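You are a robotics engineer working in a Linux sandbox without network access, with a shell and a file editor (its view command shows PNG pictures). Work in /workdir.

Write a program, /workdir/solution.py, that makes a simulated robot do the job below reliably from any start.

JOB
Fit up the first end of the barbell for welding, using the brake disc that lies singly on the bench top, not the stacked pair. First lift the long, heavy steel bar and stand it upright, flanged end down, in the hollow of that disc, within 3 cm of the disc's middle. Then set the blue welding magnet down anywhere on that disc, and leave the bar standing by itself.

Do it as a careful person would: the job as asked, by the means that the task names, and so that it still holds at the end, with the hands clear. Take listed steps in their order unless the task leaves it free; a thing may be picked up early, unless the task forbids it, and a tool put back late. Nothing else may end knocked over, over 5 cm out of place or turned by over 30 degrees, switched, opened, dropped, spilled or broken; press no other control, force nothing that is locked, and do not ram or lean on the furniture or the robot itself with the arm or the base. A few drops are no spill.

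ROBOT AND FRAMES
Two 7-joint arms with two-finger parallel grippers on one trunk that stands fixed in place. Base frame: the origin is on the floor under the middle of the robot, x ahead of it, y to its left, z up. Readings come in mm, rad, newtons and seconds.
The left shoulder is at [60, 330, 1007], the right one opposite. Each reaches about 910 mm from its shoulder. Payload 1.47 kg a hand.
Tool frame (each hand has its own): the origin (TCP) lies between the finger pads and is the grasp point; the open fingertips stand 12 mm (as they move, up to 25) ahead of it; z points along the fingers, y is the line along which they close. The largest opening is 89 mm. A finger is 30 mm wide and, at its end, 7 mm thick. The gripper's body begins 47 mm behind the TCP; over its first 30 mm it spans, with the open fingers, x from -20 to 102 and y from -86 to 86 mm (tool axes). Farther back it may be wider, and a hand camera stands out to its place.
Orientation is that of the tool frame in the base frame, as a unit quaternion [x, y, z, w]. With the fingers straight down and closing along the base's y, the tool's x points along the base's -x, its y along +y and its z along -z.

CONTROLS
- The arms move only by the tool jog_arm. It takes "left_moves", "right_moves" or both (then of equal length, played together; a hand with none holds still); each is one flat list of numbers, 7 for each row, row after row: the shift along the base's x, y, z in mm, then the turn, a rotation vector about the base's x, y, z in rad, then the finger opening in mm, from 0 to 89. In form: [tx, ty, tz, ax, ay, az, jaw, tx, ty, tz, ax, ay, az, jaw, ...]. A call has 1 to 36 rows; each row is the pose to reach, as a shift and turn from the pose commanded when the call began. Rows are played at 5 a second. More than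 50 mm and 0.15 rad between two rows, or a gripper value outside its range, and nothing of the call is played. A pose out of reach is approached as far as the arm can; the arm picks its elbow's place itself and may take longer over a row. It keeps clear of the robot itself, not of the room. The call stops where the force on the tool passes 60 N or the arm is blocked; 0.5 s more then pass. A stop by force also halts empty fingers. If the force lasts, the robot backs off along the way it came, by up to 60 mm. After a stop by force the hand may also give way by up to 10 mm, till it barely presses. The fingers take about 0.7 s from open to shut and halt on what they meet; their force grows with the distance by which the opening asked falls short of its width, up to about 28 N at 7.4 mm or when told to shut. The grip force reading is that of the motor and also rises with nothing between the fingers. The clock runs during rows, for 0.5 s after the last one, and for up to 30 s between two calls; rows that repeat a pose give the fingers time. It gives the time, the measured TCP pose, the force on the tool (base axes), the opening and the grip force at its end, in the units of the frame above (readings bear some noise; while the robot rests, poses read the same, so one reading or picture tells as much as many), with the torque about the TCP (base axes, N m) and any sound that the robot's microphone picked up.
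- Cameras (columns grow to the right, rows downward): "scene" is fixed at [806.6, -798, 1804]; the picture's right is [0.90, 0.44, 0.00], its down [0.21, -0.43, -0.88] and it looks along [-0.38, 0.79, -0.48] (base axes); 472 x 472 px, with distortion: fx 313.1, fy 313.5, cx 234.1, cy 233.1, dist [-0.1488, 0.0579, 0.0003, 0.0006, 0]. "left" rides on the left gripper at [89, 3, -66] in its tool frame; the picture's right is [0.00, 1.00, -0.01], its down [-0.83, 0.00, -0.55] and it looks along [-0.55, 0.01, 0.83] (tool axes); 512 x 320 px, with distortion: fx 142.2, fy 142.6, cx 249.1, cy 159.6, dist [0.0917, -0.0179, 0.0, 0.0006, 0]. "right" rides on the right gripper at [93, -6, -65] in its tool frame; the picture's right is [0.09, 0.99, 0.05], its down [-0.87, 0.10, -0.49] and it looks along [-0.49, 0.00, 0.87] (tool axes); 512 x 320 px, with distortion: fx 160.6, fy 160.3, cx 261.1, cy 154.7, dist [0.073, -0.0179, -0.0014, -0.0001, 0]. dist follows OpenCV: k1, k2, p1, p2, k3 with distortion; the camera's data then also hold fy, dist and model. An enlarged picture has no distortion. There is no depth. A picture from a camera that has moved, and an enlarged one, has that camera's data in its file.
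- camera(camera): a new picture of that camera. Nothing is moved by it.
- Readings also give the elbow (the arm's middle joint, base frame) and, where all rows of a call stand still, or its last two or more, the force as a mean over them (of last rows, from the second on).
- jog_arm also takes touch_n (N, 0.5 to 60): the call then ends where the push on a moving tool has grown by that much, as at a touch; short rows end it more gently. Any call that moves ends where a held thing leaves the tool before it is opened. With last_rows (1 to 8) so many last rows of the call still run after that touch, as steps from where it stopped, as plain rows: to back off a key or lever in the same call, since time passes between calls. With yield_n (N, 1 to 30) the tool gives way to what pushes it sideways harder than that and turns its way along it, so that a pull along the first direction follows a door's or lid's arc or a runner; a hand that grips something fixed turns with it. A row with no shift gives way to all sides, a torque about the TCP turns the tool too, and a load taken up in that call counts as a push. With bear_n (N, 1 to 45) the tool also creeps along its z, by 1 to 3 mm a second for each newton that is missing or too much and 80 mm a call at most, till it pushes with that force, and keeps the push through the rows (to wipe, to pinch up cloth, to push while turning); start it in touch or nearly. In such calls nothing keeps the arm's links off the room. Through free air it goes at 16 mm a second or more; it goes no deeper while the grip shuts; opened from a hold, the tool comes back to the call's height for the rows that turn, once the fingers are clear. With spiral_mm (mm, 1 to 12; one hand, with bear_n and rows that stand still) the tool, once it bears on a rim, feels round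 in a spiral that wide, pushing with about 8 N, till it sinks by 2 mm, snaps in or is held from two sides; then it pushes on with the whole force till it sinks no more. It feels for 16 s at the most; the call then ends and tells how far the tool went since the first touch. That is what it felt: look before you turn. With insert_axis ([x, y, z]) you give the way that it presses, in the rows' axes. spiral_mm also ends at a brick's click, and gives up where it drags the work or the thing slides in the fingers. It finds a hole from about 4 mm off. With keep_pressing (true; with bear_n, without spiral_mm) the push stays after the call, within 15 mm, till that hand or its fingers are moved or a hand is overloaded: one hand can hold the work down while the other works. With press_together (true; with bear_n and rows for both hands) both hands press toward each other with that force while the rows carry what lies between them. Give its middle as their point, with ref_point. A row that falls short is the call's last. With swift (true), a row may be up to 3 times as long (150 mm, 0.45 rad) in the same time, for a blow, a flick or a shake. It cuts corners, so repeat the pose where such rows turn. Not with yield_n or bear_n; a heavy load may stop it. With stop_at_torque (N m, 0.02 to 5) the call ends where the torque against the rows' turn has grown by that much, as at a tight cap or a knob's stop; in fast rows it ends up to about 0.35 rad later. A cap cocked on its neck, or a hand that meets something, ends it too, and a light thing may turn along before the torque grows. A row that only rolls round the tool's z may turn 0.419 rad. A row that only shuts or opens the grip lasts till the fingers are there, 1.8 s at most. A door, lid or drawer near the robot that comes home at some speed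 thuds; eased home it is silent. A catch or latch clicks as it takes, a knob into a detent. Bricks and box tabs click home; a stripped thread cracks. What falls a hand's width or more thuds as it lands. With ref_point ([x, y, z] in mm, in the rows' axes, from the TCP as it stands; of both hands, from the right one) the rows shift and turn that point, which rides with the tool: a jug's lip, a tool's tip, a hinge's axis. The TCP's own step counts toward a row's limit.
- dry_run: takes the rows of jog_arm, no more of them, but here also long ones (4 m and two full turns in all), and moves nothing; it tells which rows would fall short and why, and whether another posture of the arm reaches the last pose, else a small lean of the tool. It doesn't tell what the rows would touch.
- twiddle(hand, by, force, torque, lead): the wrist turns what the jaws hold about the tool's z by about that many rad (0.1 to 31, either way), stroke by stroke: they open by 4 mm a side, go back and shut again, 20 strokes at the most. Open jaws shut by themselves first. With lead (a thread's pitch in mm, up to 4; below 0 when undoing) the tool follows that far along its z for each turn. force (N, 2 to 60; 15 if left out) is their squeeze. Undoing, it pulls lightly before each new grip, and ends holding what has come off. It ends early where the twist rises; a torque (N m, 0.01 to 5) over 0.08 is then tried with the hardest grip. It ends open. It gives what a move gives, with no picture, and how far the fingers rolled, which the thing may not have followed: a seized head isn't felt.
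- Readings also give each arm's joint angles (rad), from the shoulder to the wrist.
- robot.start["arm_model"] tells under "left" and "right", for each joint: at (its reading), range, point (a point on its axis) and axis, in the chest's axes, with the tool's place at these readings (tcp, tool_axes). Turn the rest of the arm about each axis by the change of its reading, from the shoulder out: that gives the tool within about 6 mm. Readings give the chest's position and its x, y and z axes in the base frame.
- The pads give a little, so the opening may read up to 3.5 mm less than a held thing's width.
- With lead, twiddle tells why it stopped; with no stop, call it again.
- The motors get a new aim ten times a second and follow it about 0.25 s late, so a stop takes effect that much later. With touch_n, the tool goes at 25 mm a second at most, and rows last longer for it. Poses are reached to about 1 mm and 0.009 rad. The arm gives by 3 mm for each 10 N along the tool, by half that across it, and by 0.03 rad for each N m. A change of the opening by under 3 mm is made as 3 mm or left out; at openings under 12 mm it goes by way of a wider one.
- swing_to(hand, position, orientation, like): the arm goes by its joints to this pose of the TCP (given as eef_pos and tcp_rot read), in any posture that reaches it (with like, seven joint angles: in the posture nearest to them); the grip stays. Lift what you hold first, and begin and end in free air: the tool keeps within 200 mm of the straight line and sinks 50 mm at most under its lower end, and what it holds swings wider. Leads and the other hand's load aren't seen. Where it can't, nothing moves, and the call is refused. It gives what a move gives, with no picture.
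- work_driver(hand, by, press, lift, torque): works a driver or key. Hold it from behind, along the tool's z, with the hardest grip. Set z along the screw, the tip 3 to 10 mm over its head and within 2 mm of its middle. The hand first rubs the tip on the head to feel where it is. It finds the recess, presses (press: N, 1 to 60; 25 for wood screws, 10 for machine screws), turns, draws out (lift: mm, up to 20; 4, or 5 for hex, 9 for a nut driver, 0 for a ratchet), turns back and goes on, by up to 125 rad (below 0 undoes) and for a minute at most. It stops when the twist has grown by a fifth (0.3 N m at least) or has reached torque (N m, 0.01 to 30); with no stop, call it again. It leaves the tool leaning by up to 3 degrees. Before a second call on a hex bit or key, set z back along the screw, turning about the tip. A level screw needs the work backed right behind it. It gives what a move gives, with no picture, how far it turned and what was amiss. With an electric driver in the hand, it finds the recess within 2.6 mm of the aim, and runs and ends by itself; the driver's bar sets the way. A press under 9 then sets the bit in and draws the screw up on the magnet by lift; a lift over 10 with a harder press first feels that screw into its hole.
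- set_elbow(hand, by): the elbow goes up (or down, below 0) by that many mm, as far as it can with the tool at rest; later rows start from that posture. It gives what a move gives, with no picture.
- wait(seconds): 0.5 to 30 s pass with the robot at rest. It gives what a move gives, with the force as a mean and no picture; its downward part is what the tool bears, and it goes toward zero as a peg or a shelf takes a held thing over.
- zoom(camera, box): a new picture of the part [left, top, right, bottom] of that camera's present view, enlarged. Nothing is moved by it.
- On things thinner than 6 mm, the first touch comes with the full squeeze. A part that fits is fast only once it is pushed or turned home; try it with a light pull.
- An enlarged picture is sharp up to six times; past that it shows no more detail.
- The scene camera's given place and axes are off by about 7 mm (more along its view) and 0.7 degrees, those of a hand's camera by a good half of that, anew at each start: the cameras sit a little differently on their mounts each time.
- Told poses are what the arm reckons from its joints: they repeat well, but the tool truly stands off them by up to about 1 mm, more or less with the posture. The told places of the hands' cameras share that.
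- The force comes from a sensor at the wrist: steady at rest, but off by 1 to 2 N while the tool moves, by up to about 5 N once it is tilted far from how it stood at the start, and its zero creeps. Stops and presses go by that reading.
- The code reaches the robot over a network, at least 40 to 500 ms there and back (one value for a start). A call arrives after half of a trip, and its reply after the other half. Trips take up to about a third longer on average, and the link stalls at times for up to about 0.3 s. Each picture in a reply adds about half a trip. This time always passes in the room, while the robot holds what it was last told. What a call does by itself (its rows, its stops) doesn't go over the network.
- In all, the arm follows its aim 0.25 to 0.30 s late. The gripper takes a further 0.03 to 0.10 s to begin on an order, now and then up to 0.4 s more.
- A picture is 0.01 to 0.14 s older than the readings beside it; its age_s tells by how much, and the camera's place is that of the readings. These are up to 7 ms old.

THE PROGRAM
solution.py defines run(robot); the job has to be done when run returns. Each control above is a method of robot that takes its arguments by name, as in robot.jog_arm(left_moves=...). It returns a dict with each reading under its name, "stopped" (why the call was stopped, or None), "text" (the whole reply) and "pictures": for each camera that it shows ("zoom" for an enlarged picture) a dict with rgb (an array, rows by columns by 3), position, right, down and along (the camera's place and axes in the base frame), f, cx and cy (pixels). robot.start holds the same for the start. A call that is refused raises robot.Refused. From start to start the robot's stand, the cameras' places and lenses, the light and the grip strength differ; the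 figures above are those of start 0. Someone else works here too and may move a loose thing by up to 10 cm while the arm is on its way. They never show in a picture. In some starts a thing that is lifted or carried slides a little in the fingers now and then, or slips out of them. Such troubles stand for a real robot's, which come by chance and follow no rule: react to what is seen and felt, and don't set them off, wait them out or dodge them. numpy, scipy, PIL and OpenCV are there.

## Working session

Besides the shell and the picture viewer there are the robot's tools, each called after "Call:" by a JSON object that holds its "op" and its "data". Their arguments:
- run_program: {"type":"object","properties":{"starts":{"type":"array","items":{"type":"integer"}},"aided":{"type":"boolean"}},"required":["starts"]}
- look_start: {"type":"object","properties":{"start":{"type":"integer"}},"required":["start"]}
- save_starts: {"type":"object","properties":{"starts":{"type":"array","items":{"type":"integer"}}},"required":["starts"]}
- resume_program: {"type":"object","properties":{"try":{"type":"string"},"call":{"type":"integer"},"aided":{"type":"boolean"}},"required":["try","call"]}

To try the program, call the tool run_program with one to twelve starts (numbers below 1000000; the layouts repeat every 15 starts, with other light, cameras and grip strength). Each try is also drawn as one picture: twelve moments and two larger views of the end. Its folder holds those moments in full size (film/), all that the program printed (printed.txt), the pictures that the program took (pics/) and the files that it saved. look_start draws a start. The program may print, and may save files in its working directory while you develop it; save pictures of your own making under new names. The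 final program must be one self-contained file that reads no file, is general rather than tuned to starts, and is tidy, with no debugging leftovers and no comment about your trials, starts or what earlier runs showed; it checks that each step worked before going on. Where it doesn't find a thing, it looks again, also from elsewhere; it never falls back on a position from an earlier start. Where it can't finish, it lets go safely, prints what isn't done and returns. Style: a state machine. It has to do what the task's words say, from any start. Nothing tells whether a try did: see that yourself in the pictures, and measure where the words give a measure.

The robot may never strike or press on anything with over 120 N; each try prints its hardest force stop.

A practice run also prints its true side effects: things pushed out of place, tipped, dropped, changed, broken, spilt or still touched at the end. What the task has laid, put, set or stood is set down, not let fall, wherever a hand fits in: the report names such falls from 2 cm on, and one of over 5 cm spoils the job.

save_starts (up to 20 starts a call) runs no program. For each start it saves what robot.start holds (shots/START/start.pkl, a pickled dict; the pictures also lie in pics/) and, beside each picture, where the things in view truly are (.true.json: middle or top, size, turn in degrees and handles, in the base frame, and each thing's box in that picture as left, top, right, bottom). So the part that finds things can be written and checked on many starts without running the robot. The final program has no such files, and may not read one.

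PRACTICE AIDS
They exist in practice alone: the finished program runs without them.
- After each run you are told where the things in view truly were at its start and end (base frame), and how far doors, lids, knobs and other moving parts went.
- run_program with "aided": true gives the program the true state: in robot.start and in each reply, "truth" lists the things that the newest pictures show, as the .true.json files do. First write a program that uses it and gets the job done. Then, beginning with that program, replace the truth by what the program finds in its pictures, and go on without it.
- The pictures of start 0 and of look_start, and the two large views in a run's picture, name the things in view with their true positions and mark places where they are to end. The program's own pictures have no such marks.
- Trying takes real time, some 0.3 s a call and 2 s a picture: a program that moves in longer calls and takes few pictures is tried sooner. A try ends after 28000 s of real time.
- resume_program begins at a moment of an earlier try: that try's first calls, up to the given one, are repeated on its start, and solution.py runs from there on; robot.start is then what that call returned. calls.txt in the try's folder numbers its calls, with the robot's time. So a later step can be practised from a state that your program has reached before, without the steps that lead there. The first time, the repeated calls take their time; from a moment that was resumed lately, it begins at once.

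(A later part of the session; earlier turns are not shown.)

```bash
cd /workdir && cat dev/src/30_things* 
```

```text
# ------------------------------------------------------------------ things

class Thing:
    """A thing at one place: a vector of parameters, a prior on it and the sightings of it.

    A kind of thing can `spot` itself in a view near a guess, which gives the parameters that
    explain that view alone; `marks` are the points that stand for such a sighting, and `misfit`
    tells in mm how far the rays to them pass from the thing with other parameters.
    """

    VIEWS_NEEDED = 1        # to tell where it has been moved to

    def __init__(self, guess, doubt):
        self.state = np.array(guess, float)
        self.prior, self.doubt = self.state.copy(), np.array(doubt, float)
        self.spread = self.doubt.copy()
        self.sightings = []

    @property
    def place(self):
        return self.state[:3].copy()

    def uncertainty(self):
        return np.hypot(*self.spread[:2])

    def renewed(self, guess, doubt=None):
        """The same thing at another place; parameters with a doubt of 0 are carried over."""
        doubt = np.array(doubt or self.MOVED, float)
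        return type(self)(np.where(doubt > 0, guess, self.state), np.where(doubt > 0, doubt, self.spread))

    def sighting(self, view, state, marks):
        blur = np.hypot(self.NOISE[0], self.NOISE[1] * np.array([view.pixel_size(mark) for mark in marks]))
        return Sighting(view, state, view.local(marks), blur)


class Sighting:
    def __init__(self, view, state, local, blur):
        self.view, self.state, self.local, self.blur = view, state, local, blur

    def residuals(self, thing, state):
        origin, axes = self.view.pose()
        return (thing.misfit(state, origin, self.local @ axes.T).T / self.blur).ravel()


def cut_plane(origin, rays, point, normal=UP):
    return origin + rays * (((point - origin) @ normal) / (rays @ normal))[..., None]


def ring_evidence(view, grid, patterns, contrast):
    """For each pattern of rings (radius, width) and each grid point, how well edges run round it like that."""
    step = np.linalg.norm(grid[1, 0] - grid[0, 0])
    shade = ndimage.gaussian_filter(view.sample(view.shade, grid), max(0.7, 0.5 / step), truncate=2)
    slope = np.nan_to_num(np.gradient(shade, axis=0) + 1j * np.gradient(shade, axis=1)) / step
    field = slope ** 2 / (np.abs(slope) ** 2 + contrast ** 2)
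    maps = []
    for pattern in patterns:
        offsets = level_grid(np.zeros(3), max(radius + 3.3 * width for radius, width in pattern), step)
        rings = [np.exp(-0.5 * ((span(offsets) - radius) / width) ** 2) for radius, width in pattern]
        kernel = np.mean([ring / ring.sum() for ring in rings], axis=0)
        kernel = kernel * np.exp(-2j * np.arctan2(offsets[..., 1], offsets[..., 0]))
        maps.append(signal.fftconvolve(field, kernel, mode="same").real)
    return np.array(maps)


class Magnet(Thing):
    """State: middle of the top face (x, y, z), bearing of the tip, width from the back to the tip."""

    OUTLINE = np.array([[-0.5, -0.76], [-0.12, -0.76], [0.5, -0.13], [0.5, 0.13], [-0.12, 0.76], [-0.5, 0.76]])
    AREA, CENTROID, THICKNESS = 1.13, -0.085, 0.205     # in units of the width
    UNKNOWN = [200, 200, 200, 3, 8]
    MOVED = [200, 200, 0, 3, 0]
    NOISE = (1.5, 0.8)

    @property
    def bottom(self):
        return self.state[2] - self.THICKNESS * self.state[4]

    @classmethod
    def corners(cls, state):
        along, across = heading(state[3]), heading(state[3] + np.pi / 2)
        return state[:3] + state[4] * cls.OUTLINE @ np.array([along, across])

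    def misfit(self, state, origin, rays):
        return (cut_plane(origin, rays, state[:3]) - self.corners(state))[:, :2]

    @staticmethod
    def blue_rays(view):
        """Rays to the middles of the blue patches of a view."""
        _, _, stats, middles = cv2.connectedComponentsWithStats((view.blueness > 0.24).astype(np.uint8))
        rays = view.rays(middles[1:][stats[1:, cv2.CC_STAT_AREA] >= 20])
        return rays[rays[:, 2] < -0.15]

    def spot(self, view, reach=140):
        places = cut_plane(view.origin, self.blue_rays(view), self.place)
        fits = [self._fit(view, place) for place in places if span(place - self.place) < reach]
        error, state = min(fits, key=lambda fit: fit[0], default=(1, None))
        return self.sighting(view, state, self.corners(state)) if error < 0.075 else None

    def _fit(self, view, place):
        """Share of the blue patch at that place that the best outline leaves unexplained, and its state."""
        width, step = self.state[4], 2.0
        grid = level_grid(place, 1.25 * width, step).reshape(-1, 3)
        blue, blueness = view.sample(view.blue, grid), view.sample(view.blueness, grid)
        core = (blueness > 0.24) & (span(grid - place) < 0.5 * width)
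        if core.sum() < 150:
            return 1, None
        seen = np.isfinite(blue)
        blue, blueness = blue - np.clip(np.nanmedian(blue), None, 0), blueness - np.nanpercentile(blueness, 45)
        mask = np.minimum(blue / np.percentile(blue[core], 30), 1.3 * blueness / max(np.median(blueness[core]), 0.1) - 0.1)
        grid, mask = grid[seen], np.clip(1.4 * mask[seen] - 0.2, 0, 1)
        softness = 1.5 + 1.5 * view.pixel_size(place)

        def state_of(p):
            return np.array([p[0], p[1], place[2], p[2], p[3]])

        def difference(p):
            corners = self.corners(state_of(p))
            inward = np.cross(UP, np.roll(corners, -1, axis=0) - corners)
            inward /= np.linalg.norm(inward, axis=1, keepdims=True)
            depth = (grid @ inward.T - (corners * inward).sum(axis=1)).min(axis=1)
            return np.clip(0.5 + depth / softness, 0, 1) - mask

        middle = mask @ grid / mask.sum()
        starts = [np.array([*(middle - self.CENTROID * width * heading(yaw))[:2], yaw, width])
                  for yaw in np.linspace(-np.pi, np.pi, 24, endpoint=False)]
        best = optimize.least_squares(difference, min(starts, key=lambda p: (difference(p) ** 2).sum()),
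                                      x_scale=[1, 1, 0.02, 1], max_nfev=25)
        state = state_of(best.x)
        if not 0.75 < state[4] / width < 1.3 or view.shows(self.corners(state)).sum() < 5:
            return 1, None
        return 2 * best.cost * step ** 2 / (self.AREA * state[4] ** 2), state


class Disc(Thing):
    """State: middle of the upper rim (x, y, z), radius, lean of the axis toward x and y."""

    HOLLOW, FLOOR, FLANGE = 0.575, 0.485, 0.28      # radii, in units of the disc's; the last is of the bar's foot
    UNKNOWN = [200, 200, 60, 30, 0.002, 0.002]
    MOVED = [200, 200, 0, 0, 0, 0]
    NOISE = (2.0, 1.0)

    @property
    def radius(self):
        return self.state[3]

    @staticmethod
    def frame(state):
        return turn([-state[5], state[4], 0])

    @classmethod
    def circle(cls, state, share=1.0, count=4, depth=0.0):
        ring = heading(np.arange(count) * 2 * np.pi / count) * state[3]
        return state[:3] + (np.multiply.outer(share, ring) - depth * UP) @ cls.frame(state).T

    def misfit(self, state, origin, rays):
        hits = cut_plane(origin, rays, state[:3], self.frame(state)[:, 2])
        return np.linalg.norm(hits - state[:3], axis=1) - state[3]

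    @staticmethod
    def evidence(view, grid, radii):
        """For each radius and grid point, how well edges run round it where a disc has its rims."""
        return ring_evidence(view, grid, [[(radius, 3), (0.63 * radius, 5)] for radius in radii], 0.008)

    def spot(self, view, reach=140):
        grid = self.place + level_grid(np.zeros(3), reach + 1.2 * self.radius, 2.5) @ self.frame(self.state).T
        slack = 0.02 + min(0.1, 2 * self.spread[3] / self.radius)
        radii = self.radius * np.linspace(1 - slack, 1 + slack, 1 + 2 * round(slack / 0.02))
        score = self.evidence(view, grid, radii) * (span(grid - self.place) < reach)
        size, *cell = np.unravel_index(score.argmax(), score.shape)
        state = np.array([*grid[tuple(cell)], radii[size], *self.state[4:]])
        seen = view.shows(self.circle(state, np.array([0.63, 1.0]), 36)).mean()
        if seen < 0.6 or score.max() < 0.5 * seen:
            return None
        state = self._fit_rim(view, state)
        return self.sighting(view, state, self.circle(state))

    def _fit_rim(self, view, state):
        reach = 4 + view.pixel_size(state[:3])
        offsets = np.linspace(-reach, reach, 25)
        points = self.circle(state, 1 + offsets / state[3], 90)
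        edge = np.abs(np.gradient(ndimage.gaussian_filter(view.sample(view.shade, points), (1.5, 1)), axis=0))
        seen = np.isfinite(edge).all(axis=0)
        edge = np.nan_to_num(edge) * np.exp(-0.5 * (offsets / reach) ** 2)[:, None]
        frame = self.frame(state)
        rim = ((points[edge.argmax(axis=0), np.arange(90)][seen] - state[:3]) @ frame)[:, :2]
        x, y, radius = optimize.least_squares(lambda p: np.linalg.norm(rim - p[:2], axis=1) - p[2],
                                              [0, 0, state[3]], loss="cauchy").x
        return np.array([*(state[:3] + frame @ [x, y, 0]), radius, *state[4:]])

    def hollowness(self, view, depth):
        """How much brighter the floor of the hollow is than its wall; NaN if they don't show."""
        floor = view.sample(view.shade, self.circle(self.state, np.array([0.08, 0.2]), 16, depth))
        wall = view.sample(view.shade, self.circle(self.state, self.HOLLOW, 32))
        return np.median(floor) - np.median(wall)

    def _sharp_ring(self, view, near, share, reach):
        """Middle of a level ring of about that share of the radius; None if none shows clearly."""
        grid = level_grid(near, 1.1 * share * self.radius + reach, 0.5)
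        patterns = [[(radius, 0.8)] for radius in (share + np.linspace(-0.024, 0.024, 11)) * self.radius]
        score = ring_evidence(view, grid, patterns, 0.04).max(axis=0) * (span(grid - near) < reach)
        return grid[np.unravel_index(score.argmax(), score.shape)] if score.max() > 0.45 else None

    def way_to_middle(self, view, bench):
        """From the flange that lies in the hollow to the hollow's middle; None unless the view shows both."""
        floor = self._sharp_ring(view, at_height(self.place, bench + 0.14 * (self.place[2] - bench)), self.FLOOR, 25)
        flange = None if floor is None else self._sharp_ring(view, floor + 1.5 * UP, self.FLANGE, 28)
        return None if flange is None else at_height(floor - flange, 0)


class Bar(Thing):
    """State: a point of the axis (x, y and a fixed z), radius, lean toward x and y."""

    UNKNOWN = [200, 200, 1e-3, 2, 0.002, 0.002]
    MOVED = [200, 200, 0, 0, 0.002, 0.002]
    LEANING = [200, 200, 1e-3, 0, 0.05, 0.05]
    HELD = [6, 6, 1e-3, 0, 0.05, 0.05]
    NOISE = (0.9, 0.6)
    VIEWS_NEEDED = 2

    @property
    def radius(self):
        return self.state[3]

    @property
    def lean(self):
        return np.array([*self.state[4:], 0])

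    def axis_at(self, z, state=None):
        state = self.state if state is None else state
        return state[:3] + np.multiply.outer(z - state[2], [*state[4:], 1])

    def misfit(self, state, origin, rays):
        normals = np.cross([*state[4:], 1], rays)
        normals /= np.linalg.norm(normals, axis=1, keepdims=True)
        return normals @ (origin - state[:3]) - np.array([-1, -1, 1, 1]) * state[3]

    @staticmethod
    def darkness(view, points, radius):
        """0 to 1 for each point: is it in a dark upright stripe of that radius? NaN if hidden."""
        side = np.cross(UP, points - view.origin)
        side *= radius / (np.linalg.norm(side, axis=-1, keepdims=True) + 1e-9)
        a, b, c, d = view.sample(view.shade, points + np.multiply.outer([-1.5, -0.55, 0.55, 1.5], side))
        return np.clip(np.minimum(a - b, d - c) / 0.3, 0, 1)

    @classmethod
    def evidence(cls, view, grid, heights, radius, lean=0 * UP):
        """For each grid point, the number of heights that speak for a bar through it, less those against."""
        points = grid[..., None, :] + np.outer(heights - grid[0, 0, 2], UP + lean)
        return np.nansum(cls.darkness(view, points, radius) - 0.4, axis=-1)

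    def likeliest_lean(self, views, pivot, ends):
        """The lean of a bar through pivot that the views speak for most."""
        leans = level_grid(np.zeros(3), 0.18, 0.006).reshape(-1, 3)
        rises = np.linspace(ends[0] + 60, ends[1] - 40, 30) - pivot[2]
        points = pivot + rises[:, None] * (UP + leans)[:, None]
        score = sum(np.nansum(self.darkness(view, points, self.radius) - 0.4, axis=-1) for view in views)
        return leans[(score - 10 * span(leans)).argmax(), :2]

    def _shown(self, view, state, ends, count):
        """Points of the axis between ends that the view shows, evenly spread over the picture."""
        distance = span(self.axis_at(view.origin[2], state) - view.origin)
        elevations = np.linspace(*np.arctan2(np.add(ends, (60, -40)) - view.origin[2], distance), count)
        axis = self.axis_at(view.origin[2] + distance * np.tan(elevations), state)
        return axis[np.isfinite(self.darkness(view, axis, self.radius))]

    def spot(self, view, ends, reach=140):
        heights = self._shown(view, self.state, ends, 50)[:, 2]
        if len(heights) < 8:
            heights = np.linspace(ends[0] + 60, ends[1] - 40, 30)
        grid = level_grid(self.place, reach, 3.0)
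        away = span(grid - self.place)
        score = self.evidence(view, grid, heights, self.radius, self.lean) * (1 - 0.4 * np.minimum(away / 30, 1))
        score -= away / 1000
        state = np.array([*grid[np.unravel_index(score.argmax(), score.shape)], *self.state[3:]])
        axis = self._shown(view, state, ends, 160)
        if score.max() < 1.2 or len(axis) < 25 or self.darkness(view, axis, self.radius).mean() < 0.5:
            return None
        return self._fit_edges(view, state, axis)

    def _fit_edges(self, view, state, axis):
        side = heading(bearing(state[:3] - view.origin) + np.pi / 2)
        offsets = np.linspace(-0.4, 2.4, 113) * self.radius
        ends = axis[[0, -1]]
        share = (axis[:, 2] - ends[0, 2]) / (ends[1, 2] - ends[0, 2])
        blend = np.column_stack([1 - share, share])
        pixel = np.array([view.pixel_size(point) for point in axis])
        edges = []
        for sign in (-1, 1):
            grey = view.sample(view.grey, axis[:, None] + sign * np.outer(offsets, side))
            grey = ndimage.gaussian_filter1d(grey, 1.5, axis=1)
            rise = np.nan_to_num(np.gradient(grey, axis=1) / (np.nanmean(grey, axis=1, keepdims=True) + 12))
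            rise = np.maximum(rise, 0)
            rise /= rise.max(axis=1, keepdims=True) + 0.02
            lines = np.array(list(itertools.product(range(16, 97, 2), repeat=2)))
            columns = np.rint(lines @ blend.T).astype(int)
            line = offsets[columns[rise[np.arange(len(axis)), columns].sum(axis=1).argmax()]]
            rise *= np.abs(offsets - line[:, None]) < (1 + pixel)[:, None]
            found, weight = offsets[rise.argmax(axis=1)], rise.max(axis=1) / (0.5 + pixel)
            edges.append(sign * np.linalg.lstsq(blend * weight[:, None], found * weight, rcond=None)[0])
        if np.abs((edges[1] - edges[0]) / (2 * self.radius) - 1).max() > 0.45:
            return None
        return self.sighting(view, state, np.vstack([ends + np.outer(edge, side) for edge in edges]))
```

```bash
cd /workdir && cat dev/src/40_world* dev/src/50_body*
```

```text
# ------------------------------------------------------------------ the world as seen

class World:
    """Where the things are and how the cameras sit on their mounts, fitted to all sightings together."""

    MOUNT_DOUBT = {"left": [3, 3, 4, 0.006, 0.006, 0.006], "right": [3, 3, 4, 0.006, 0.006, 0.006],
                   "scene": [6, 6, 9, 0.011, 0.011, 0.011]}
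    SURPRISE = 14       # growth of the fit's cost from which a sighting contradicts the earlier ones

    def __init__(self):
        self.mounts = {camera: np.zeros(6) for camera in self.MOUNT_DOUBT}
        self.magnet = self.disc = self.bar = None
        self.former = []            # things at places that they have left; they still calibrate the cameras
        self.gauge = None           # the magnet as first found, which gives the height of the bench
        self.bar_length = 700.0     # at the least
        self.bar_raised = 0.0       # height of its foot above the bench, at the most
        self.cost = 0.0

    @property
    def bench(self):
        return self.gauge.bottom

    @property
    def bar_ends(self):
        return self.bench + self.bar_raised, self.bench + self.bar_length

    def adjust(self, *extra):
        """Fit things and mounts; the growth of the cost since the last fit."""
        things = [thing for thing in (self.magnet, self.disc, self.bar, *self.former, *extra) if thing]
        cuts = np.cumsum([6] * len(self.mounts) + [len(thing.state) for thing in things])[:-1]
        prior = np.concatenate([np.zeros(6 * len(self.mounts))] + [thing.prior for thing in things])
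        doubt = np.concatenate([*self.MOUNT_DOUBT.values()] + [thing.doubt for thing in things])
        now = np.concatenate([*self.mounts.values()] + [thing.state for thing in things])

        def residuals(scaled):
            parts = np.split(prior + scaled * doubt, cuts)
            self.mounts.update(zip(self.MOUNT_DOUBT, parts))
            for thing, state in zip(things, parts[len(self.mounts):]):
                thing.state = state
            return np.concatenate([scaled] + [sighting.residuals(thing, thing.state)
                                              for thing in things for sighting in thing.sightings])

        fit = optimize.least_squares(residuals, (now - prior) / doubt, method="lm", ftol=1e-3)
        residuals(fit.x)
        spread = np.sqrt(np.diag(np.linalg.inv(fit.jac.T @ fit.jac))) * doubt
        for thing, part in zip(things, np.split(spread, cuts)[len(self.mounts):]):
            thing.spread = part
        growth, self.cost = fit.cost - self.cost, fit.cost
        return growth

    def spot(self, thing, view, reach=140):
        if isinstance(thing, Bar):
            return thing.spot(view, self.bar_ends, reach)
        return thing.spot(view, reach)

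    def _accept(self, thing, sightings, *extra):
        """Add the sightings to the thing unless they contradict what is known."""
        thing.sightings += sightings
        if self.adjust(*extra) < self.SURPRISE:
            return True
        del thing.sightings[-len(sightings):]
        self.adjust()
        return False

    def track(self, name, views, reach=140):
        """Look for a known thing in new views; how far it lies from where it was taken to be, or None."""
        thing = getattr(self, name)
        before = thing.place
        sightings = [s for s in (self.spot(thing, view, reach) for view in views) if s]
        sightings.sort(key=lambda sighting: sighting.blur.mean())
        for count in range(len(sightings), 0, -1):
            for group in map(list, itertools.combinations(sightings, count)):
                if self._accept(thing, group):
                    return span(thing.place - before)
                moved = thing.renewed(group[0].state)
                if count >= thing.VIEWS_NEEDED and self._accept(moved, group, moved):
                    self.replace(name, moved)
                    return span(moved.place - before)
        return None

    def replace(self, name, thing):
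        old = getattr(self, name)
        if old and (old is self.gauge or len(old.sightings) > 3):
            self.former.append(old)
        setattr(self, name, thing)
        self.adjust()

    def gauge_bar(self, views, pivot, doubt):
        """Measure anew the axis of the bar, which passes near pivot; true if the views fix its lean."""
        lean = self.bar.likeliest_lean(views, pivot, self.bar_ends)
        bar = self.bar.renewed([*pivot, 0, *lean], doubt)
        if not self._confirm(bar, views, 12) or bar.spread[4:].max() > 0.012:
            return False
        self.replace("bar", bar)
        return True

    def off_centre(self, close_ups=()):
        """Way from the bar's foot to the disc's middle, refined by close-ups that show the flange in the hollow."""
        way = at_height(self.disc.place - self.bar.axis_at(self.bench), 0)
        seen = [self.disc.way_to_middle(view, self.bench) for view in close_ups]
        return np.mean([fine for fine in seen if fine is not None and span(fine - way) < 9] or [way], axis=0)

    def measure_bar(self, views):
        """Follow the standing bar upward as far as the views show it."""
        lengths = np.arange(100, 1600, 10)
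        axis = self.bar.axis_at(self.bench + lengths)
        score = np.cumsum(np.nansum([Bar.darkness(view, axis, self.bar.radius) - 0.4 for view in views], axis=0))
        self.bar_length = max(self.bar_length, lengths[score.argmax()])

    def _confirm(self, thing, views, reach):
        """Gather sightings of a candidate; true if views from different places agree on it."""
        for _ in range(2):
            thing.sightings = [s for s in (self.spot(thing, view, reach) for view in views) if s]
            while len(thing.sightings) > 1:
                self.adjust(thing)
                costs = [(sighting.residuals(thing, thing.state) ** 2).sum() / 2 for sighting in thing.sightings]
                if max(costs) < self.SURPRISE / 2:
                    break
                thing.sightings.pop(int(np.argmax(costs)))
        self.adjust()
        return len(thing.sightings) > 1 and thing.uncertainty() < 20

    def find_magnet(self, views):
        rays = [(view.origin, ray) for view in views for ray in Magnet.blue_rays(view)]
        places = []
        for (a, u), (b, v) in itertools.combinations(rays, 2):
            if np.linalg.norm(a - b) > 100 and abs(u @ v) < 0.99:
                s, t = np.linalg.lstsq(np.column_stack([u, -v]), b - a, rcond=None)[0]
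                place, gap = (a + s * u + b + t * v) / 2, np.linalg.norm(a + s * u - b - t * v)
                if gap < 10 + 0.02 * (s + t) and 600 < place[2] < 1200 and span(place) < 1100:
                    places.append((gap, place))
        tried, found = [], []
        for _, place in sorted(places, key=lambda entry: entry[0]):
            if all(np.linalg.norm(place - other) > 50 for other in tried):
                tried.append(place)
                magnet = Magnet([*place, 0, 67], Magnet.UNKNOWN)
                first = next((s for s in (magnet.spot(view, 60) for view in views) if s), None)
                if first:
                    magnet = Magnet([*place, first.state[3], 67], Magnet.UNKNOWN)
                    if self._confirm(magnet, views, 60):
                        found.append(magnet)
        if found:
            self.replace("magnet", max(found, key=lambda magnet: len(magnet.sightings)))
            self.gauge = self.gauge or self.magnet
        return bool(found)

    def _peaks(self, grid, maps, views, count):
        """The places that the views' evidence maps favour most, allowing for the cameras' errors."""
        step = grid[1, 0, 0] - grid[0, 0, 0]
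        total = sum(ndimage.maximum_filter(values, 1 + 2 * round((24 if view.camera == "scene" else 10) / step))
                    for values, view in zip(maps, views))
        total = ndimage.gaussian_filter(total, 1.0)
        for _ in range(count):
            place = grid[np.unravel_index(total.argmax(), total.shape)]
            total[span(grid - place) < 80] = -np.inf
            yield place

    def find_disc(self, views):
        """The disc that lies on the bench by itself with its hollow up."""
        grid = level_grid(np.array([500, 100, self.bench + 45]), 1000, 4.0)[110:-100]
        maps = [Disc.evidence(view, grid, np.arange(104, 150, 5)).max(axis=0) for view in views]
        for place in self._peaks(grid, maps, views, 4):
            disc = Disc([*place, 126, 0, 0], Disc.UNKNOWN)
            if self._confirm(disc, views, 45):
                height = disc.place[2] - self.bench
                hollowness = [disc.hollowness(sighting.view, 0.5 * height) for sighting in disc.sightings]
                if 0.2 < height / disc.radius < 0.48 and max(np.nan_to_num(hollowness)) > 0.25:
                    self.disc = disc
                    break
        self.adjust()

    def find_bar(self, views):
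        grid = level_grid(np.array([500, 100, self.bench + 450]), 900, 6.0)[80:-70]
        heights = self.bench + np.linspace(50, 780, 18)
        maps = [Bar.evidence(view, grid, heights, 15) for view in views]
        for place in self._peaks(grid, maps, views, 3):
            bar = Bar([*place, 15, 0, 0], Bar.UNKNOWN)
            if self._confirm(bar, views, 40):
                self.bar = bar
                break
        self.adjust()

    def find_all(self, views):
        """Search the views for what has not been found yet; the names of what is still missing."""
        if not self.magnet:
            self.find_magnet(views)
        if self.gauge and not self.bar:
            self.find_bar(views)
        if self.gauge and not self.disc:
            self.find_disc(views)
        return [name for name in ("bar", "disc", "magnet") if not getattr(self, name)]


# ------------------------------------------------------------------ the robot

class Trouble(Exception):
    """A step of the job cannot be done."""


def other(hand):
    return HANDS[hand == "left"]


class Body:
    """The robot's controls and its latest readings."""

    def __init__(self, robot, world):
        self.robot, self.world, self.readings = robot, world, robot.start
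        chest = np.array(robot.start["chest position"])
        self.arms = {hand: Arm(robot.start["arm_model"][hand], chest) for hand in HANDS}
        self.jaws = dict.fromkeys(HANDS, OPEN)
        self.tares = {}

    def read(self, hand, name):
        return np.array(self.readings[f"{hand}_{name}"], float)

    def position(self, hand):
        return self.read(hand, "eef_pos")

    def axes(self, hand):
        return Rotation.from_quat(self.read(hand, "tcp_rot")).as_matrix()

    def ahead(self, hand):
        return heading(bearing(self.axes(hand)[:, 2]))

    def joints(self, hand):
        return self.read(hand, "joint angles")

    def width(self, hand):
        return float(self.read(hand, "width"))

    def rest(self, seconds=0.5):
        self.readings = self.robot.wait(seconds=seconds)

    def tare(self, hands):
        self.rest()
        self.tares.update({hand: (self.read(hand, "ft_force"), self.read(hand, "torque")) for hand in hands})

    def force(self, hand):
        return self.read(hand, "ft_force") - self.tares[hand][0]

    def torque(self, hand):
        return self.read(hand, "torque") - self.tares[hand][1]

    def load(self, *hands):
        """Weight that the hands have taken up since they were tared."""
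        return -sum(self.force(hand)[2] for hand in hands)

    def view(self, camera, picture):
        return make_view(camera, picture, self.world.mounts, self.arms, self.readings)

    def look(self, *cameras):
        return [self.view(camera, self.robot.camera(camera=camera)["pictures"][camera]) for camera in cameras]

    def close_up(self, view, points):
        """An enlarged view of the points, by a camera that still stands as it did for view."""
        pixels = np.clip(view.project(points), 0, view.grey.shape[::-1])
        box = np.append(pixels.min(axis=0), pixels.max(axis=0)).astype(int).tolist()
        try:
            return self.view(view.camera, self.robot.zoom(camera=view.camera, box=box)["pictures"]["zoom"])
        except self.robot.Refused:
            return view

    def toward(self, hand, position, axes=None):
        """The move (shift and turn, six numbers) that takes the hand to a pose."""
        twist = np.zeros(3) if axes is None else turn_between(self.axes(hand), axes)
        return np.append(position - self.position(hand), twist)

    def _rows(self, rows):
        return {f"{hand}_moves": [float(value) for row in own for value in (*row, self.jaws[hand])]
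                for hand, own in rows.items()}

    def reaches(self, moves):
        rows = self._rows({hand: [move] for hand, move in moves.items()})
        return "every row is in reach" in self.robot.dry_run(**rows)["text"]

    def jog(self, moves, step=25, pause=0, **options):
        """Make each hand's move in rows of step mm; true if it neither stopped nor fell short."""
        count = int(max(max(np.linalg.norm(move[:3]) / step, np.linalg.norm(move[3:]) / min(0.12, step / 200))
                        for move in moves.values())) + 1
        for done in range(0, count, 30):
            shares = np.arange(1, min(30, count - done) + 1) / count
            shares = np.append(shares, [shares[-1]] * pause)
            rows = {hand: np.outer(shares, move) for hand, move in moves.items()}
            self.readings = self.robot.jog_arm(**self._rows(rows), **options)
            if self.readings["stopped"] or "out of reach" in self.readings["text"]:
                return False
        return True

    def shift(self, hands, shift, **options):
        return self.jog({hand: np.append(shift, np.zeros(3)) for hand in hands}, **options)

    def pivot(self, hand, point, twist):
        """Turn the hand by a small rotation vector about a point."""
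        shift = (turn(twist) - np.eye(3)) @ (self.position(hand) - point)
        return self.jog({hand: np.append(shift, twist)}, step=4)

    def grip(self, hands, opening, pause=0):
        self.jaws.update(dict.fromkeys(hands, opening))
        self.shift(hands, np.zeros(3), pause=pause)

    def room(self, hand, joints):
        """Least gap between the arm in that posture and the bar or the other arm."""
        balls, others = self.arms[hand].balls(joints), self.arms[other(hand)].balls(self.joints(other(hand)))
        gaps = (np.linalg.norm(balls[:, None, :3] - others[:, :3], axis=-1) - others[:, 3]).min(axis=1)
        bar = self.world.bar
        if bar:
            gaps = np.minimum(gaps, span(balls[:, :3] - bar.axis_at(balls[:, 2])) - bar.radius)
        return (gaps - balls[:, 3]).min()

    def drawn_in(self, hand, outward, pitch=0.45):
        """Posture with the hand high up and close to its shoulder."""
        arm = self.arms[hand]
        return arm.posture(arm.around(outward, 200 + 60 * np.cos(pitch), arm.shoulder[2] + 450 - 70 * pitch), pitch)

    def route(self, hand, goal):
        """Postures by way of which the arm gets to goal with room to spare; None if there are none."""
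        arm, start = self.arms[hand], self.joints(hand)
        needed = min(40, self.room(hand, start) - 5, self.room(hand, goal) - 5)
        here, there = arm.outward(self.position(hand)), arm.outward(arm.forward(goal)[0])
        for detour in ([], [(there, 0.45)], [(here, 0.45)], [(here, 0.45), (there, 0.45)],
                       [(here, DOWNWARD), (there, DOWNWARD)]):
            stops = [start, *(self.drawn_in(hand, *stop) for stop in detour), goal]
            legs = list(zip(stops, stops[1:]))
            if all(self.room(hand, joints) > needed for leg in legs for joints in arm.path(*leg, 0.1)):
                return [joints for leg in legs for joints in arm.path(*leg, 0.55)]
        return None

    def travel(self, hand, *goals):
        """Take the arm to the first of these postures that it can get to."""
        for goal in goals:
            route = goal is not None and self.room(hand, goal) > 25 and self.route(hand, goal)
            if route and all(self._hop(hand, joints) for joints in route):
                return
        raise Trouble(f"the {hand} arm finds no free way")

    def _hop(self, hand, joints):
        """Move the tool to where that posture has it; then set the joints right, if they have strayed."""
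        position, axes, _, _ = self.arms[hand].forward(joints)
        move = self.toward(hand, position, axes)
        if np.linalg.norm(move[:3]) < 10 and np.linalg.norm(move[3:]) < 0.04:
            return True
        self.jog({hand: move})
        if not self.readings["stopped"] and np.abs(self.joints(hand) - joints).max() > 0.3:
            with contextlib.suppress(self.robot.Refused):
                self.readings = self.robot.swing_to(hand=hand, position=position.tolist(), like=joints.tolist(),
                                                    orientation=Rotation.from_matrix(axes).as_quat().tolist())
        return not self.readings["stopped"] and np.linalg.norm(self.position(hand) - position) < 15

    def park(self, hand):
        self.travel(hand, *(self.drawn_in(hand, outward) for outward in (0.0, 0.5, -0.5)))

    def watch(self, hand, target):
        """Bring a hand's camera to a near, free view of target."""
        arm, z = self.arms[hand], max(self.world.bench + 300, self.arms[hand].shoulder[2] + 130)
        distance, postures = span(target - arm.shoulder), []
        for radius in np.linspace(np.clip(distance - 200, 280, 720), 280, 6):
            dip = np.arctan2(z + 100 - target[2], distance - radius + 20)
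            postures.append(arm.posture(arm.around(arm.outward(target), radius, z), max(dip - 0.62, -0.8)))
        self.travel(hand, *postures)
```

```bash
cd /workdir && cat dev/src/60_job*
```

```text
# ------------------------------------------------------------------ the job

class State(enum.Enum):
    """Steps of the job; each is done by the method of Job that its value names."""

    SURVEY = "survey"
    PLAN_HOLDS = "plan_holds"
    REACH_BAR = "reach_bar"
    GRIP_BAR = "grip_bar"
    LIFT_BAR = "lift_bar"
    CARRY_BAR = "carry_bar"
    LOWER_BAR = "lower_bar"
    PLUMB_BAR = "plumb_bar"
    CHECK_SEAT = "check_seat"
    CENTRE_BAR = "centre_bar"
    RELEASE_BAR = "release_bar"
    FIND_MAGNET = "find_magnet"
    REACH_MAGNET = "reach_magnet"
    GRIP_MAGNET = "grip_magnet"
    PLACE_MAGNET = "place_magnet"
    INSPECT = "inspect"
    DONE = None


Hold = collections.namedtuple("Hold", "z pitch depth")     # depth: how far the TCP lies past the bar's axis


class Job:
    VISITS = 16         # to one state, before the job is given up
    STAND_OFF = 160     # distance from the bar at which a hand begins and ends its straight approach
    CLEARANCE = 35      # of the carried bar's foot above the disc's rim
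    PLUMB = 0.005       # lean in rad up to which the bar counts as upright
    ROCK = 0.03         # lean at which it stands on one point of its flange's edge
    CENTRED = 1.5       # distance from the disc's middle up to which the flange bears all round the disc's bore
    TOLERANCE = 30      # the same, as the job allows it

    def __init__(self, robot):
        self.world = World()
        self.body = Body(robot, self.world)
        self.visits = collections.Counter()
        self.views = []         # those of the survey
        self.holds = {}         # where each hand takes the bar, the upper hand first
        self.holding = []       # hands that are shut on the bar
        self.anchors = {}       # where its axis passes through each of them, in the tool frame
        self.weight = 0.0       # of the bar
        self.miss = None        # way from its foot to the disc's middle, as last seen
        self.picker = None      # hand that is down at the magnet
        self.pick_height = 0.0  # of its TCP when it shut
        self.undone = ["stand the bar in the disc", "set the magnet on the disc"]

    def run(self):
        state = State.SURVEY
        try:
            while state is not State.DONE:
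                self.visits[state] += 1
                if self.visits[state] > self.VISITS:
                    raise Trouble(f"step {state.name} keeps failing")
                state = getattr(self, state.value)()
        except (Trouble, self.body.robot.Refused) as trouble:
            print(f"Stopped, as {trouble}. Not done: {'; '.join(self.undone) or 'the last check'}.")
            self.let_go()

    def let_go(self):
        """Put down whatever is held."""
        try:
            if self.holding:
                self.lower_bar()
                self.plumb_bar()
                self.release_bar()
            if self.picker:
                self._put_magnet_down()
        except (Trouble, self.body.robot.Refused) as trouble:
            print(f"The hands stay where they are, as {trouble}.")

    # -- looking round

    def survey(self):
        body, world = self.body, self.world
        if not self.views:
            self.views = [body.view(*entry) for entry in body.readings["pictures"].items()]
            body.jog({hand: body.toward(hand, arm.around(arm.outward(body.position(hand)), 200, arm.shoulder[2] + 340))
                      for hand, arm in body.arms.items()})
            self.views += body.look(*HANDS)
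            world.find_all(self.views)
        for inward, pitch in ((0.25, 0.45), (-0.45, 0.45), (0.6, 0.2), (0.0, 0.9)):
            for hand, side in zip(HANDS, (-1, 1)):
                body.travel(hand, body.drawn_in(hand, side * inward, pitch), body.drawn_in(hand, 0.0, 0.9))
            views = body.look(*HANDS, "scene")
            self.views += views
            for name in ("bar", "disc", "magnet"):
                if getattr(world, name):
                    world.track(name, views)
            missing = world.find_all(self.views[-9:])
            if not missing:
                return State.PLAN_HOLDS
        raise Trouble(f"the {' and the '.join(missing)} cannot be found")

    # -- the bar

    @property
    def upper(self):
        return next(iter(self.holds))

    def _lift(self):
        return self.world.disc.place[2] - self.world.bench + self.CLEARANCE

    def _overlap(self):
        """How far the bar's flange comes over or under the disc's outer edge, with a margin."""
        return (1 + Disc.FLANGE) * self.world.disc.radius + 6 - span(self.world.off_centre())

    def _anchor(self):
        for hand in self.holding:
            tcp = self.body.position(hand)
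            self.anchors[hand] = (self.world.bar.axis_at(tcp[2]) - tcp) @ self.body.axes(hand)

    def _felt(self):
        """Way from the held bar's foot to the disc's middle, and its lean, as the hands' places tell them."""
        top, *low = (self.body.position(hand) + self.body.axes(hand) @ self.anchors[hand] for hand in self.holding)
        axis = top - low[0] if low else UP
        foot = cut_plane(top, axis, self.world.bench * UP)
        return at_height(self.world.disc.place - foot, 0), at_height(axis, 0) / axis[2]

    def _gauge(self, views, doubt):
        """Measure the bar's axis, wherever it passes between the upper hand's fingers; true if that worked."""
        tcp, ahead = self.body.position(self.upper), self.body.ahead(self.upper)
        depths = sorted((-13, -2, 9, 20, 30), key=lambda depth: abs(depth - self.holds[self.upper].depth))
        return any(self.world.gauge_bar(views, tcp - depth * ahead, doubt) for depth in depths)

    def plan_holds(self):
        """Choose where to take the bar.

        Two hands pinch it with their pads, as near level as may be. Where only one can reach, it
        wraps its fingers round the bar, against the palm, so that the bar cannot swivel.
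        """
        body, world = self.body, self.world
        pitches = np.linspace(0, -0.5, 21)
        floors, tops = {}, {}
        for hand, arm in body.arms.items():
            near, far = sorted(span(thing.place - arm.shoulder) for thing in (world.bar, world.disc))
            floors[hand] = max(arm.heights(near - self.STAND_OFF, 0.0)[0], world.bench + 340)
            tops[hand] = np.array([arm.heights(far, pitch)[1] for pitch in pitches]) - self._lift() - 20
        lower, upper = sorted(HANDS, key=lambda hand: floors[hand] + max(tops[hand]))
        world.measure_bar(self.views)
        high = min(max(tops[upper]), floors[lower] + 260, world.bench + world.bar_length - 120)
        low = min(tops[lower][0], floors[lower], high - 210)
        alone = min(floors[upper] + 80, tops[upper][0] - 30)
        if low > world.bench + 200:
            pitch = pitches[np.argmax(tops[upper] >= high)]
            self.holds = {upper: Hold(high, pitch, -3), lower: Hold(low, 0.0, -3)}
        elif alone > world.bench + 250:
            if len(self.holds) != 1:
                print(f"The {lower} hand cannot reach: the {upper} one bears the bar alone, over its rated payload.")
            self.holds = {upper: Hold(alone, 0.0, PALM - world.bar.radius - 4)}
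        else:
            raise Trouble("the bar or the disc is out of reach")

        body.watch(lower, world.disc.place)
        views = body.look(lower, "scene")
        moved = [world.track(name, views) or 0 for name in ("disc", "bar")]
        world.track("magnet", views)
        return State.PLAN_HOLDS if max(moved) > 20 else State.REACH_BAR

    def _hold_pose(self, hand, gap=None):
        """Pose of the hand at its hold on the bar, or with that gap from its TCP to the bar's axis."""
        hold = self.holds[hand]
        point = self.world.bar.axis_at(hold.z)
        outward = self.body.arms[hand].outward(point)
        return point + (hold.depth if gap is None else -gap) * heading(outward), tool_axes(outward, hold.pitch)

    def _back_off(self, hands, distance=STAND_OFF):
        self.body.jog({hand: np.append(-distance * self.body.ahead(hand), np.zeros(3)) for hand in hands}, step=15)

    def reach_bar(self):
        body, world = self.body, self.world
        hands = [hand for hand in self.holds if hand not in self.holding]
        for hand in reversed(hands):
            body.travel(hand, body.arms[hand].posture(self._hold_pose(hand, self.STAND_OFF)[0], self.holds[hand].pitch))
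        gaps = (self.STAND_OFF, 95, 45, None)
        for gap, closer in zip(gaps, gaps[1:]):
            views = body.look(*HANDS)
            moved = world.track("bar", views)
            if moved is None:
                moved = world.track("bar", views + body.look("scene"))
            if not self.holding and (moved is None or moved > 15):
                self._back_off(hands, self.STAND_OFF - gap)
                return State.SURVEY if moved is None else State.PLAN_HOLDS
            if not body.jog({hand: body.toward(hand, *self._hold_pose(hand, closer)) for hand in hands}, step=8):
                self._back_off(hands)
                return State.REACH_BAR
        return State.GRIP_BAR

    def grip_bar(self):
        body, width = self.body, 2 * self.world.bar.radius
        hands = [hand for hand in self.holds if hand not in self.holding]
        body.tare(hands)
        body.grip(hands, width + 12)
        body.grip(hands, 0)
        if not all(width / 2 < body.width(hand) < width + 6 for hand in hands):
            body.grip(hands, OPEN)
            self._back_off(hands)
            return State.REACH_BAR
        self.holding = list(self.holds)
        return State.LIFT_BAR

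    def _hangs(self):
        """Whether the hands bear the whole bar."""
        load = self.body.load(*self.holding)
        self.weight = max(self.weight, load)
        return load > max(8, 0.75 * self.weight)

    def _renew_upper_hold(self):
        """If the bar has slid through the upper hand, loosen that and run it down the bar again."""
        body, upper = self.body, self.upper
        slid = body.position(upper)[2] - self.holds[upper].z
        if len(self.holding) > 1 and slid > 15:
            slack, move = 10, body.toward(upper, *self._hold_pose(upper))
        elif slid > 40:
            slack, move = 4, body.toward(upper, body.position(upper) - slid * UP)
        else:
            return
        body.grip([upper], body.width(upper) + slack)
        body.jog({upper: move}, step=6)
        body.grip([upper], 0)

    def lift_bar(self):
        """Ease the foot off its support, draw it clear of the disc's edge if it stood beside that, and lift."""
        body, world = self.body, self.world
        way = world.off_centre()
        on_disc = span(way) < world.disc.radius + 6
        self._renew_upper_hold()
        self._anchor()
        world.bar_raised, self.weight = self._lift(), 0.0
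        ease = 8 + 8 / len(self.holding)
        body.shift(self.holding, ease * UP, step=3, pause=2)
        if self._hangs() and not on_disc and self._overlap() > 0:
            body.shift(self.holding, -(self._overlap() + 15) * way / span(way), step=3)
        lifted = body.shift(self.holding, ((self.CLEARANCE if on_disc else self._lift()) - 12) * UP, step=6, pause=3)
        return State.CARRY_BAR if self._hangs() and lifted else State.LOWER_BAR

    def _carry_moves(self, shift, tilt=0 * UP):
        """Moves that shift and tilt the bar, turn it along with the arms and even out their loads."""
        body, hands = self.body, self.holding
        pivot, share = body.position(self.upper), body.load(*hands) / len(hands)
        yaw = np.mean([wrap(body.arms[hand].outward(pivot + shift) - body.arms[hand].outward(pivot)) for hand in hands])
        return {hand: np.append(shift + np.cross(tilt, body.position(hand) - pivot) + 0.12 * (share - body.load(hand)) * UP,
                                tilt + yaw * UP) for hand in hands}

    def _take_aim(self):
        """Look at the disc again and at whether the hanging bar has shifted in the hands; set it plumb."""
        body, world = self.body, self.world
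        views = body.look(*HANDS, "scene")
        world.track("disc", views)
        if len(self.holding) > 1 and self._gauge(views, Bar.HELD) and span(world.off_centre() - self._felt()[0]) > 8:
            self._anchor()
        lean = self._felt()[1]
        if span(lean) > self.PLUMB:
            body.jog(self._carry_moves(0 * UP, np.cross(lean, UP)), step=1, pause=3)

    def _caught(self, ahead):
        """Whether a lasting moment on the hands tells that something holds the foot back."""
        body = self.body
        for seconds in (0.5, 0.7, 0.9, 0.6):
            pivot = body.position(self.upper) + body.axes(self.upper) @ self.anchors[self.upper]
            moment = sum(body.torque(hand) + np.cross(body.position(hand) - pivot, body.force(hand)) / 1000
                         for hand in self.holding)
            if moment @ np.cross(UP, ahead) < 0.25 + 0.25 * len(self.holding):
                return False
            body.rest(seconds)
        return True

    def carry_bar(self):
        """Take the bar over the disc's middle; if it slides till its foot meets something, stop early."""
        body = self.body
        stride, touch = (60, 6) if len(self.holding) > 1 else (20, 30)
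        for short in (60, 0):
            self._take_aim()
            for count in range(40):
                way = self._felt()[0]
                if span(way) < short + 6 / len(self.holding):
                    break
                if count == 0 and not body.reaches(self._carry_moves(way)):
                    return State.LOWER_BAR
                ahead = way / span(way)
                if not body.jog(self._carry_moves(ahead * min(stride, span(way) - short)), step=5, pause=3, touch_n=touch):
                    body.rest()
                if not self._hangs():
                    return State.LOWER_BAR
                if self._caught(ahead):
                    body.jog(self._carry_moves(-30 * ahead), step=5, pause=3)
                    return State.LOWER_BAR
        return State.LOWER_BAR

    def lower_bar(self):
        """Set the foot down on whatever is under it."""
        body, touched = self.body, False
        for _ in range(40):
            above = body.position(self.upper)[2] - self.holds[self.upper].z
            if body.load(*self.holding) < 3.5:
                self.world.bar_raised = 0.0
                return State.PLUMB_BAR
            if above < -80:
                break
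            if touched or not self._hangs():
                touched = not body.jog(self._carry_moves(-1.3 * UP), pause=3)
            else:
                depth, step = (above - 18, 4) if above > 25 else (30, 1.5)
                touched = not body.jog(self._carry_moves(-depth * UP), step=step, touch_n=6)
                body.rest()
        raise Trouble("the bar finds no footing")

    def plumb_bar(self):
        """With the upper hand alone on the bar, look at how it stands and bring its top over its foot."""
        body, world, upper = self.body, self.world, self.upper
        if len(self.holding) > 1:
            body.grip([other(upper)], OPEN)
            self.holding = [upper]
            self._back_off([other(upper)])
        world.replace("bar", world.bar.renewed([*body.position(upper), 0, 0, 0], Bar.HELD))
        body.watch(other(upper), world.bar.axis_at(world.bench + 60))
        for attempt in range(7):
            views = body.look(*HANDS, "scene")
            if attempt == 0:
                world.track("disc", views)
            if not self._gauge(views, Bar.HELD):
                body.watch(other(upper), world.bar.axis_at(world.bench + 130 + 70 * attempt))
            elif span(world.bar.lean) > self.PLUMB * (1 + attempt / 4):
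                body.pivot(upper, world.bar.axis_at(world.bench), np.cross(world.bar.lean, UP))
                body.rest()
                self.lower_bar()
            else:
                return State.CHECK_SEAT
        raise Trouble("the bar cannot be set plumb")

    def check_seat(self):
        """Look closely at where the foot stands and decide how to go on."""
        body, world = self.body, self.world
        if self._overlap() < 0:
            return State.RELEASE_BAR
        if span(world.off_centre()) > (Disc.FLOOR - Disc.FLANGE) * world.disc.radius:
            return State.REACH_BAR if len(self.holds) > 1 else State.LIFT_BAR
        outline = np.vstack([Disc.circle(world.disc.state, 0.9, 16, depth) for depth in (0, 45)])
        self.miss = world.off_centre([body.close_up(view, outline) for view in body.look(other(self.upper), "scene")])
        centred = span(self.miss) < self.CENTRED * 1.3 ** self.visits[State.CENTRE_BAR]
        return State.RELEASE_BAR if centred else State.CENTRE_BAR

    def centre_bar(self):
        """Walk the standing bar to the middle in two steps: rock it onto its flange's edge, turn it, rock it back."""
        world, miss = self.world, self.miss
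        foot, flange = world.bar.axis_at(world.bench), Disc.FLANGE * world.disc.radius
        for side, start in ((1, foot), (-1, foot + miss / 2)):
            aside = side * np.cross(UP, miss) / span(miss)
            tilt, twist = self.ROCK * np.cross(UP, aside), side * span(miss) / (2 * flange) * UP
            for rotation in (tilt, twist, -turn(twist) @ tilt):
                if not self.body.pivot(self.upper, start + flange * aside, rotation):
                    return State.LOWER_BAR
        return State.LOWER_BAR

    def release_bar(self):
        body, world, upper = self.body, self.world, self.upper
        body.grip([upper], 2 * world.bar.radius + 12, pause=5)
        body.grip([upper], OPEN)
        body.shift([upper], -self.holds[upper].depth * body.ahead(upper), step=6, pause=3)
        seen = self._gauge(body.look(*HANDS, "scene"), Bar.LEANING)
        if not seen or span(world.bar.lean) > 5 * self.PLUMB:
            body.grip([upper], 0)
            if body.width(upper) > world.bar.radius:
                return State.PLUMB_BAR
            self.holding = []
            raise Trouble("the bar did not stay standing")
        self.holding = []
        self._back_off([upper])
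        body.park(upper)
        if span(world.off_centre()) > self.TOLERANCE - 5:
            return State.PLAN_HOLDS
        self.undone = self.undone[-1:]
        return State.FIND_MAGNET

    # -- the magnet

    def _magnet_on_disc(self):
        magnet, disc = self.world.magnet, self.world.disc
        return span(magnet.place - disc.place) < disc.radius and abs(magnet.bottom - disc.place[2]) < 20

    def find_magnet(self):
        """Find the magnet again, wherever it has got to."""
        body, world = self.body, self.world
        views = body.look(*HANDS, "scene")
        found = world.track("magnet", views, reach=40) is not None or world.find_magnet(views)
        for hand in sorted(HANDS, key=lambda hand: span(world.magnet.place - body.arms[hand].shoulder)):
            if not found:
                body.park(other(hand))
                body.watch(hand, world.magnet.place)
                views += body.look(*HANDS, "scene")
                found = world.find_magnet(views)
        if not found:
            raise Trouble("the magnet cannot be found")
        return State.INSPECT if self._magnet_on_disc() else State.REACH_MAGNET

    def _seat(self, side):
        """Middle of the disc's flat ring on that side."""
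        disc = self.world.disc
        return disc.place + heading(side) * disc.radius * (1 + Disc.HOLLOW) / 2

    def _room_above(self, hand, point, yaw):
        """Room for the arm while its fingers come straight down on point."""
        postures = [self.body.arms[hand].posture(point + height * UP, DOWNWARD, yaw) for height in (15, 100)]
        return min(-np.inf if joints is None else self.body.room(hand, joints) for joints in postures)

    def _best_seat(self, hand, start, yaw):
        """Cost, side of the disc and tool yaw for setting down what the hand holds at start with that yaw."""
        choices = [(np.inf, None, None)]
        arm, nearest = self.body.arms[hand], bearing(start - self.world.disc.place)
        for side, askew in itertools.product(nearest + np.linspace(-1.2, 1.2, 9), (0, 0.4, -0.4)):
            seat, twist = self._seat(side), wrap(side + askew - yaw)
            roll = wrap(yaw - arm.outward(start)) + twist + wrap(arm.outward(start) - arm.outward(seat))
            room = self._room_above(hand, seat, yaw + twist) if abs(roll) < 3.1 else 0
            if room > 15:
                choices.append((span(seat - start) + 60 * abs(twist) - 6 * min(room, 30), side, yaw + twist))
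        return min(choices, key=lambda choice: choice[0])

    def _pick_pose(self, yaw, height):
        """Pose above the magnet that closes from its back to its tip, turned as little as may be from yaw."""
        magnet = self.world.magnet
        yaw += wrap(2 * (magnet.state[3] + np.pi / 2 - yaw)) / 2
        return at_height(magnet.place, magnet.bottom + height), tool_axes(yaw, DOWNWARD)

    def reach_magnet(self):
        body, world = self.body, self.world
        for hand in HANDS:
            body.park(hand)
        place, tip = world.magnet.place, world.magnet.state[3]
        choices = [(self._best_seat(hand, place, yaw)[0] + span(place - body.arms[hand].shoulder) / 2, hand, yaw)
                   for hand in HANDS for yaw in (tip + np.pi / 2, tip - np.pi / 2) if self._room_above(hand, place, yaw) > 15]
        cost, hand, yaw = min(choices, default=(np.inf, None, None))
        if cost == np.inf:
            raise Trouble("neither hand can take the magnet to the disc")
        body.travel(hand, *(body.arms[hand].posture(place + height * UP, DOWNWARD, yaw) for height in (220, 160, 100)))
        self.picker = hand
        for height in (110, 50, 32):
            views = body.look(hand)
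            moved = world.track("magnet", views)
            if moved is None or moved > 20:
                self._leave_magnet()
                return State.FIND_MAGNET
            if not body.jog({hand: body.toward(hand, *self._pick_pose(yaw, height))}, step=10, touch_n=6):
                self._leave_magnet()
                return State.FIND_MAGNET
        return State.GRIP_MAGNET

    def _leave_magnet(self):
        body, hand = self.body, self.picker
        body.grip([hand], OPEN)
        body.jog({hand: body.toward(hand, at_height(body.position(hand), self.world.bench + 150))}, step=12)
        away = heading(bearing(body.position(hand) - self.world.bar.place))
        body.shift([hand], 70 * away + 50 * UP)
        self.picker = None

    def _holds_magnet(self):
        return abs(self.body.width(self.picker) - self.world.magnet.state[4]) < 9

    def grip_magnet(self):
        """Touch the bench beside the magnet, rise by what the fingers lengthen as they shut, and shut them."""
        body, hand = self.body, self.picker
        touched = not body.shift([hand], -36 * UP, step=2, touch_n=4)
        if touched and body.position(hand)[2] < self.world.magnet.bottom + 22:
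            body.shift([hand], 10 * UP, step=5)
            self.pick_height = body.position(hand)[2]
            body.tare([hand])
            body.grip([hand], 0, pause=1)
            body.shift([hand], 10 * UP, step=3, pause=3)
            if self._holds_magnet():
                return State.PLACE_MAGNET
        self._leave_magnet()
        return State.FIND_MAGNET

    def place_magnet(self):
        body, world, hand = self.body, self.world, self.picker
        world.track("disc", body.look(hand, "scene"))
        start, yaw = body.position(hand), bearing(body.axes(hand)[:, 0])
        cost, side, new_yaw = self._best_seat(hand, start, yaw)
        if cost == np.inf:
            raise Trouble("there is no room for the hand beside the bar")
        rise = world.disc.place[2] - world.magnet.bottom
        over = at_height(self._seat(side), self.pick_height + rise + 14)
        carried = (body.jog({hand: body.toward(hand, at_height(start, over[2]))}, step=10) and self._holds_magnet()
                   and body.jog({hand: body.toward(hand, over, tool_axes(new_yaw, DOWNWARD))}, step=12)
                   and self._holds_magnet())
        self._put_magnet_down()
        if carried:
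            top, tip = world.magnet.place[2] + rise, world.magnet.state[3] + new_yaw - yaw
            world.replace("magnet", world.magnet.renewed([*at_height(over, top), tip, 0], [20, 20, 5, 0.5, 0]))
        return State.FIND_MAGNET

    def _put_magnet_down(self):
        """Lower the magnet till it touches, let go and lift the hand."""
        if self._holds_magnet():
            self.body.shift([self.picker], -90 * UP, step=1.2, touch_n=3)
        self._leave_magnet()

    # -- the result

    def inspect(self):
        body, world = self.body, self.world
        self.undone = []
        for hand in HANDS:
            body.park(hand)
        views = body.look(*HANDS, "scene")
        world.track("disc", views)
        standing = world.track("bar", views) is not None and span(world.bar.lean) < 5 * self.PLUMB
        if not standing or span(world.off_centre()) > self.TOLERANCE:
            self.undone = ["leave the bar standing in the disc"]
            raise Trouble("the bar is no longer seen in its place")
        print(f"Done: the bar stands {span(world.off_centre()):.0f} mm from the disc's middle, the magnet lies on the disc.")
        return State.DONE


def run(robot):
    Job(robot).run()
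```

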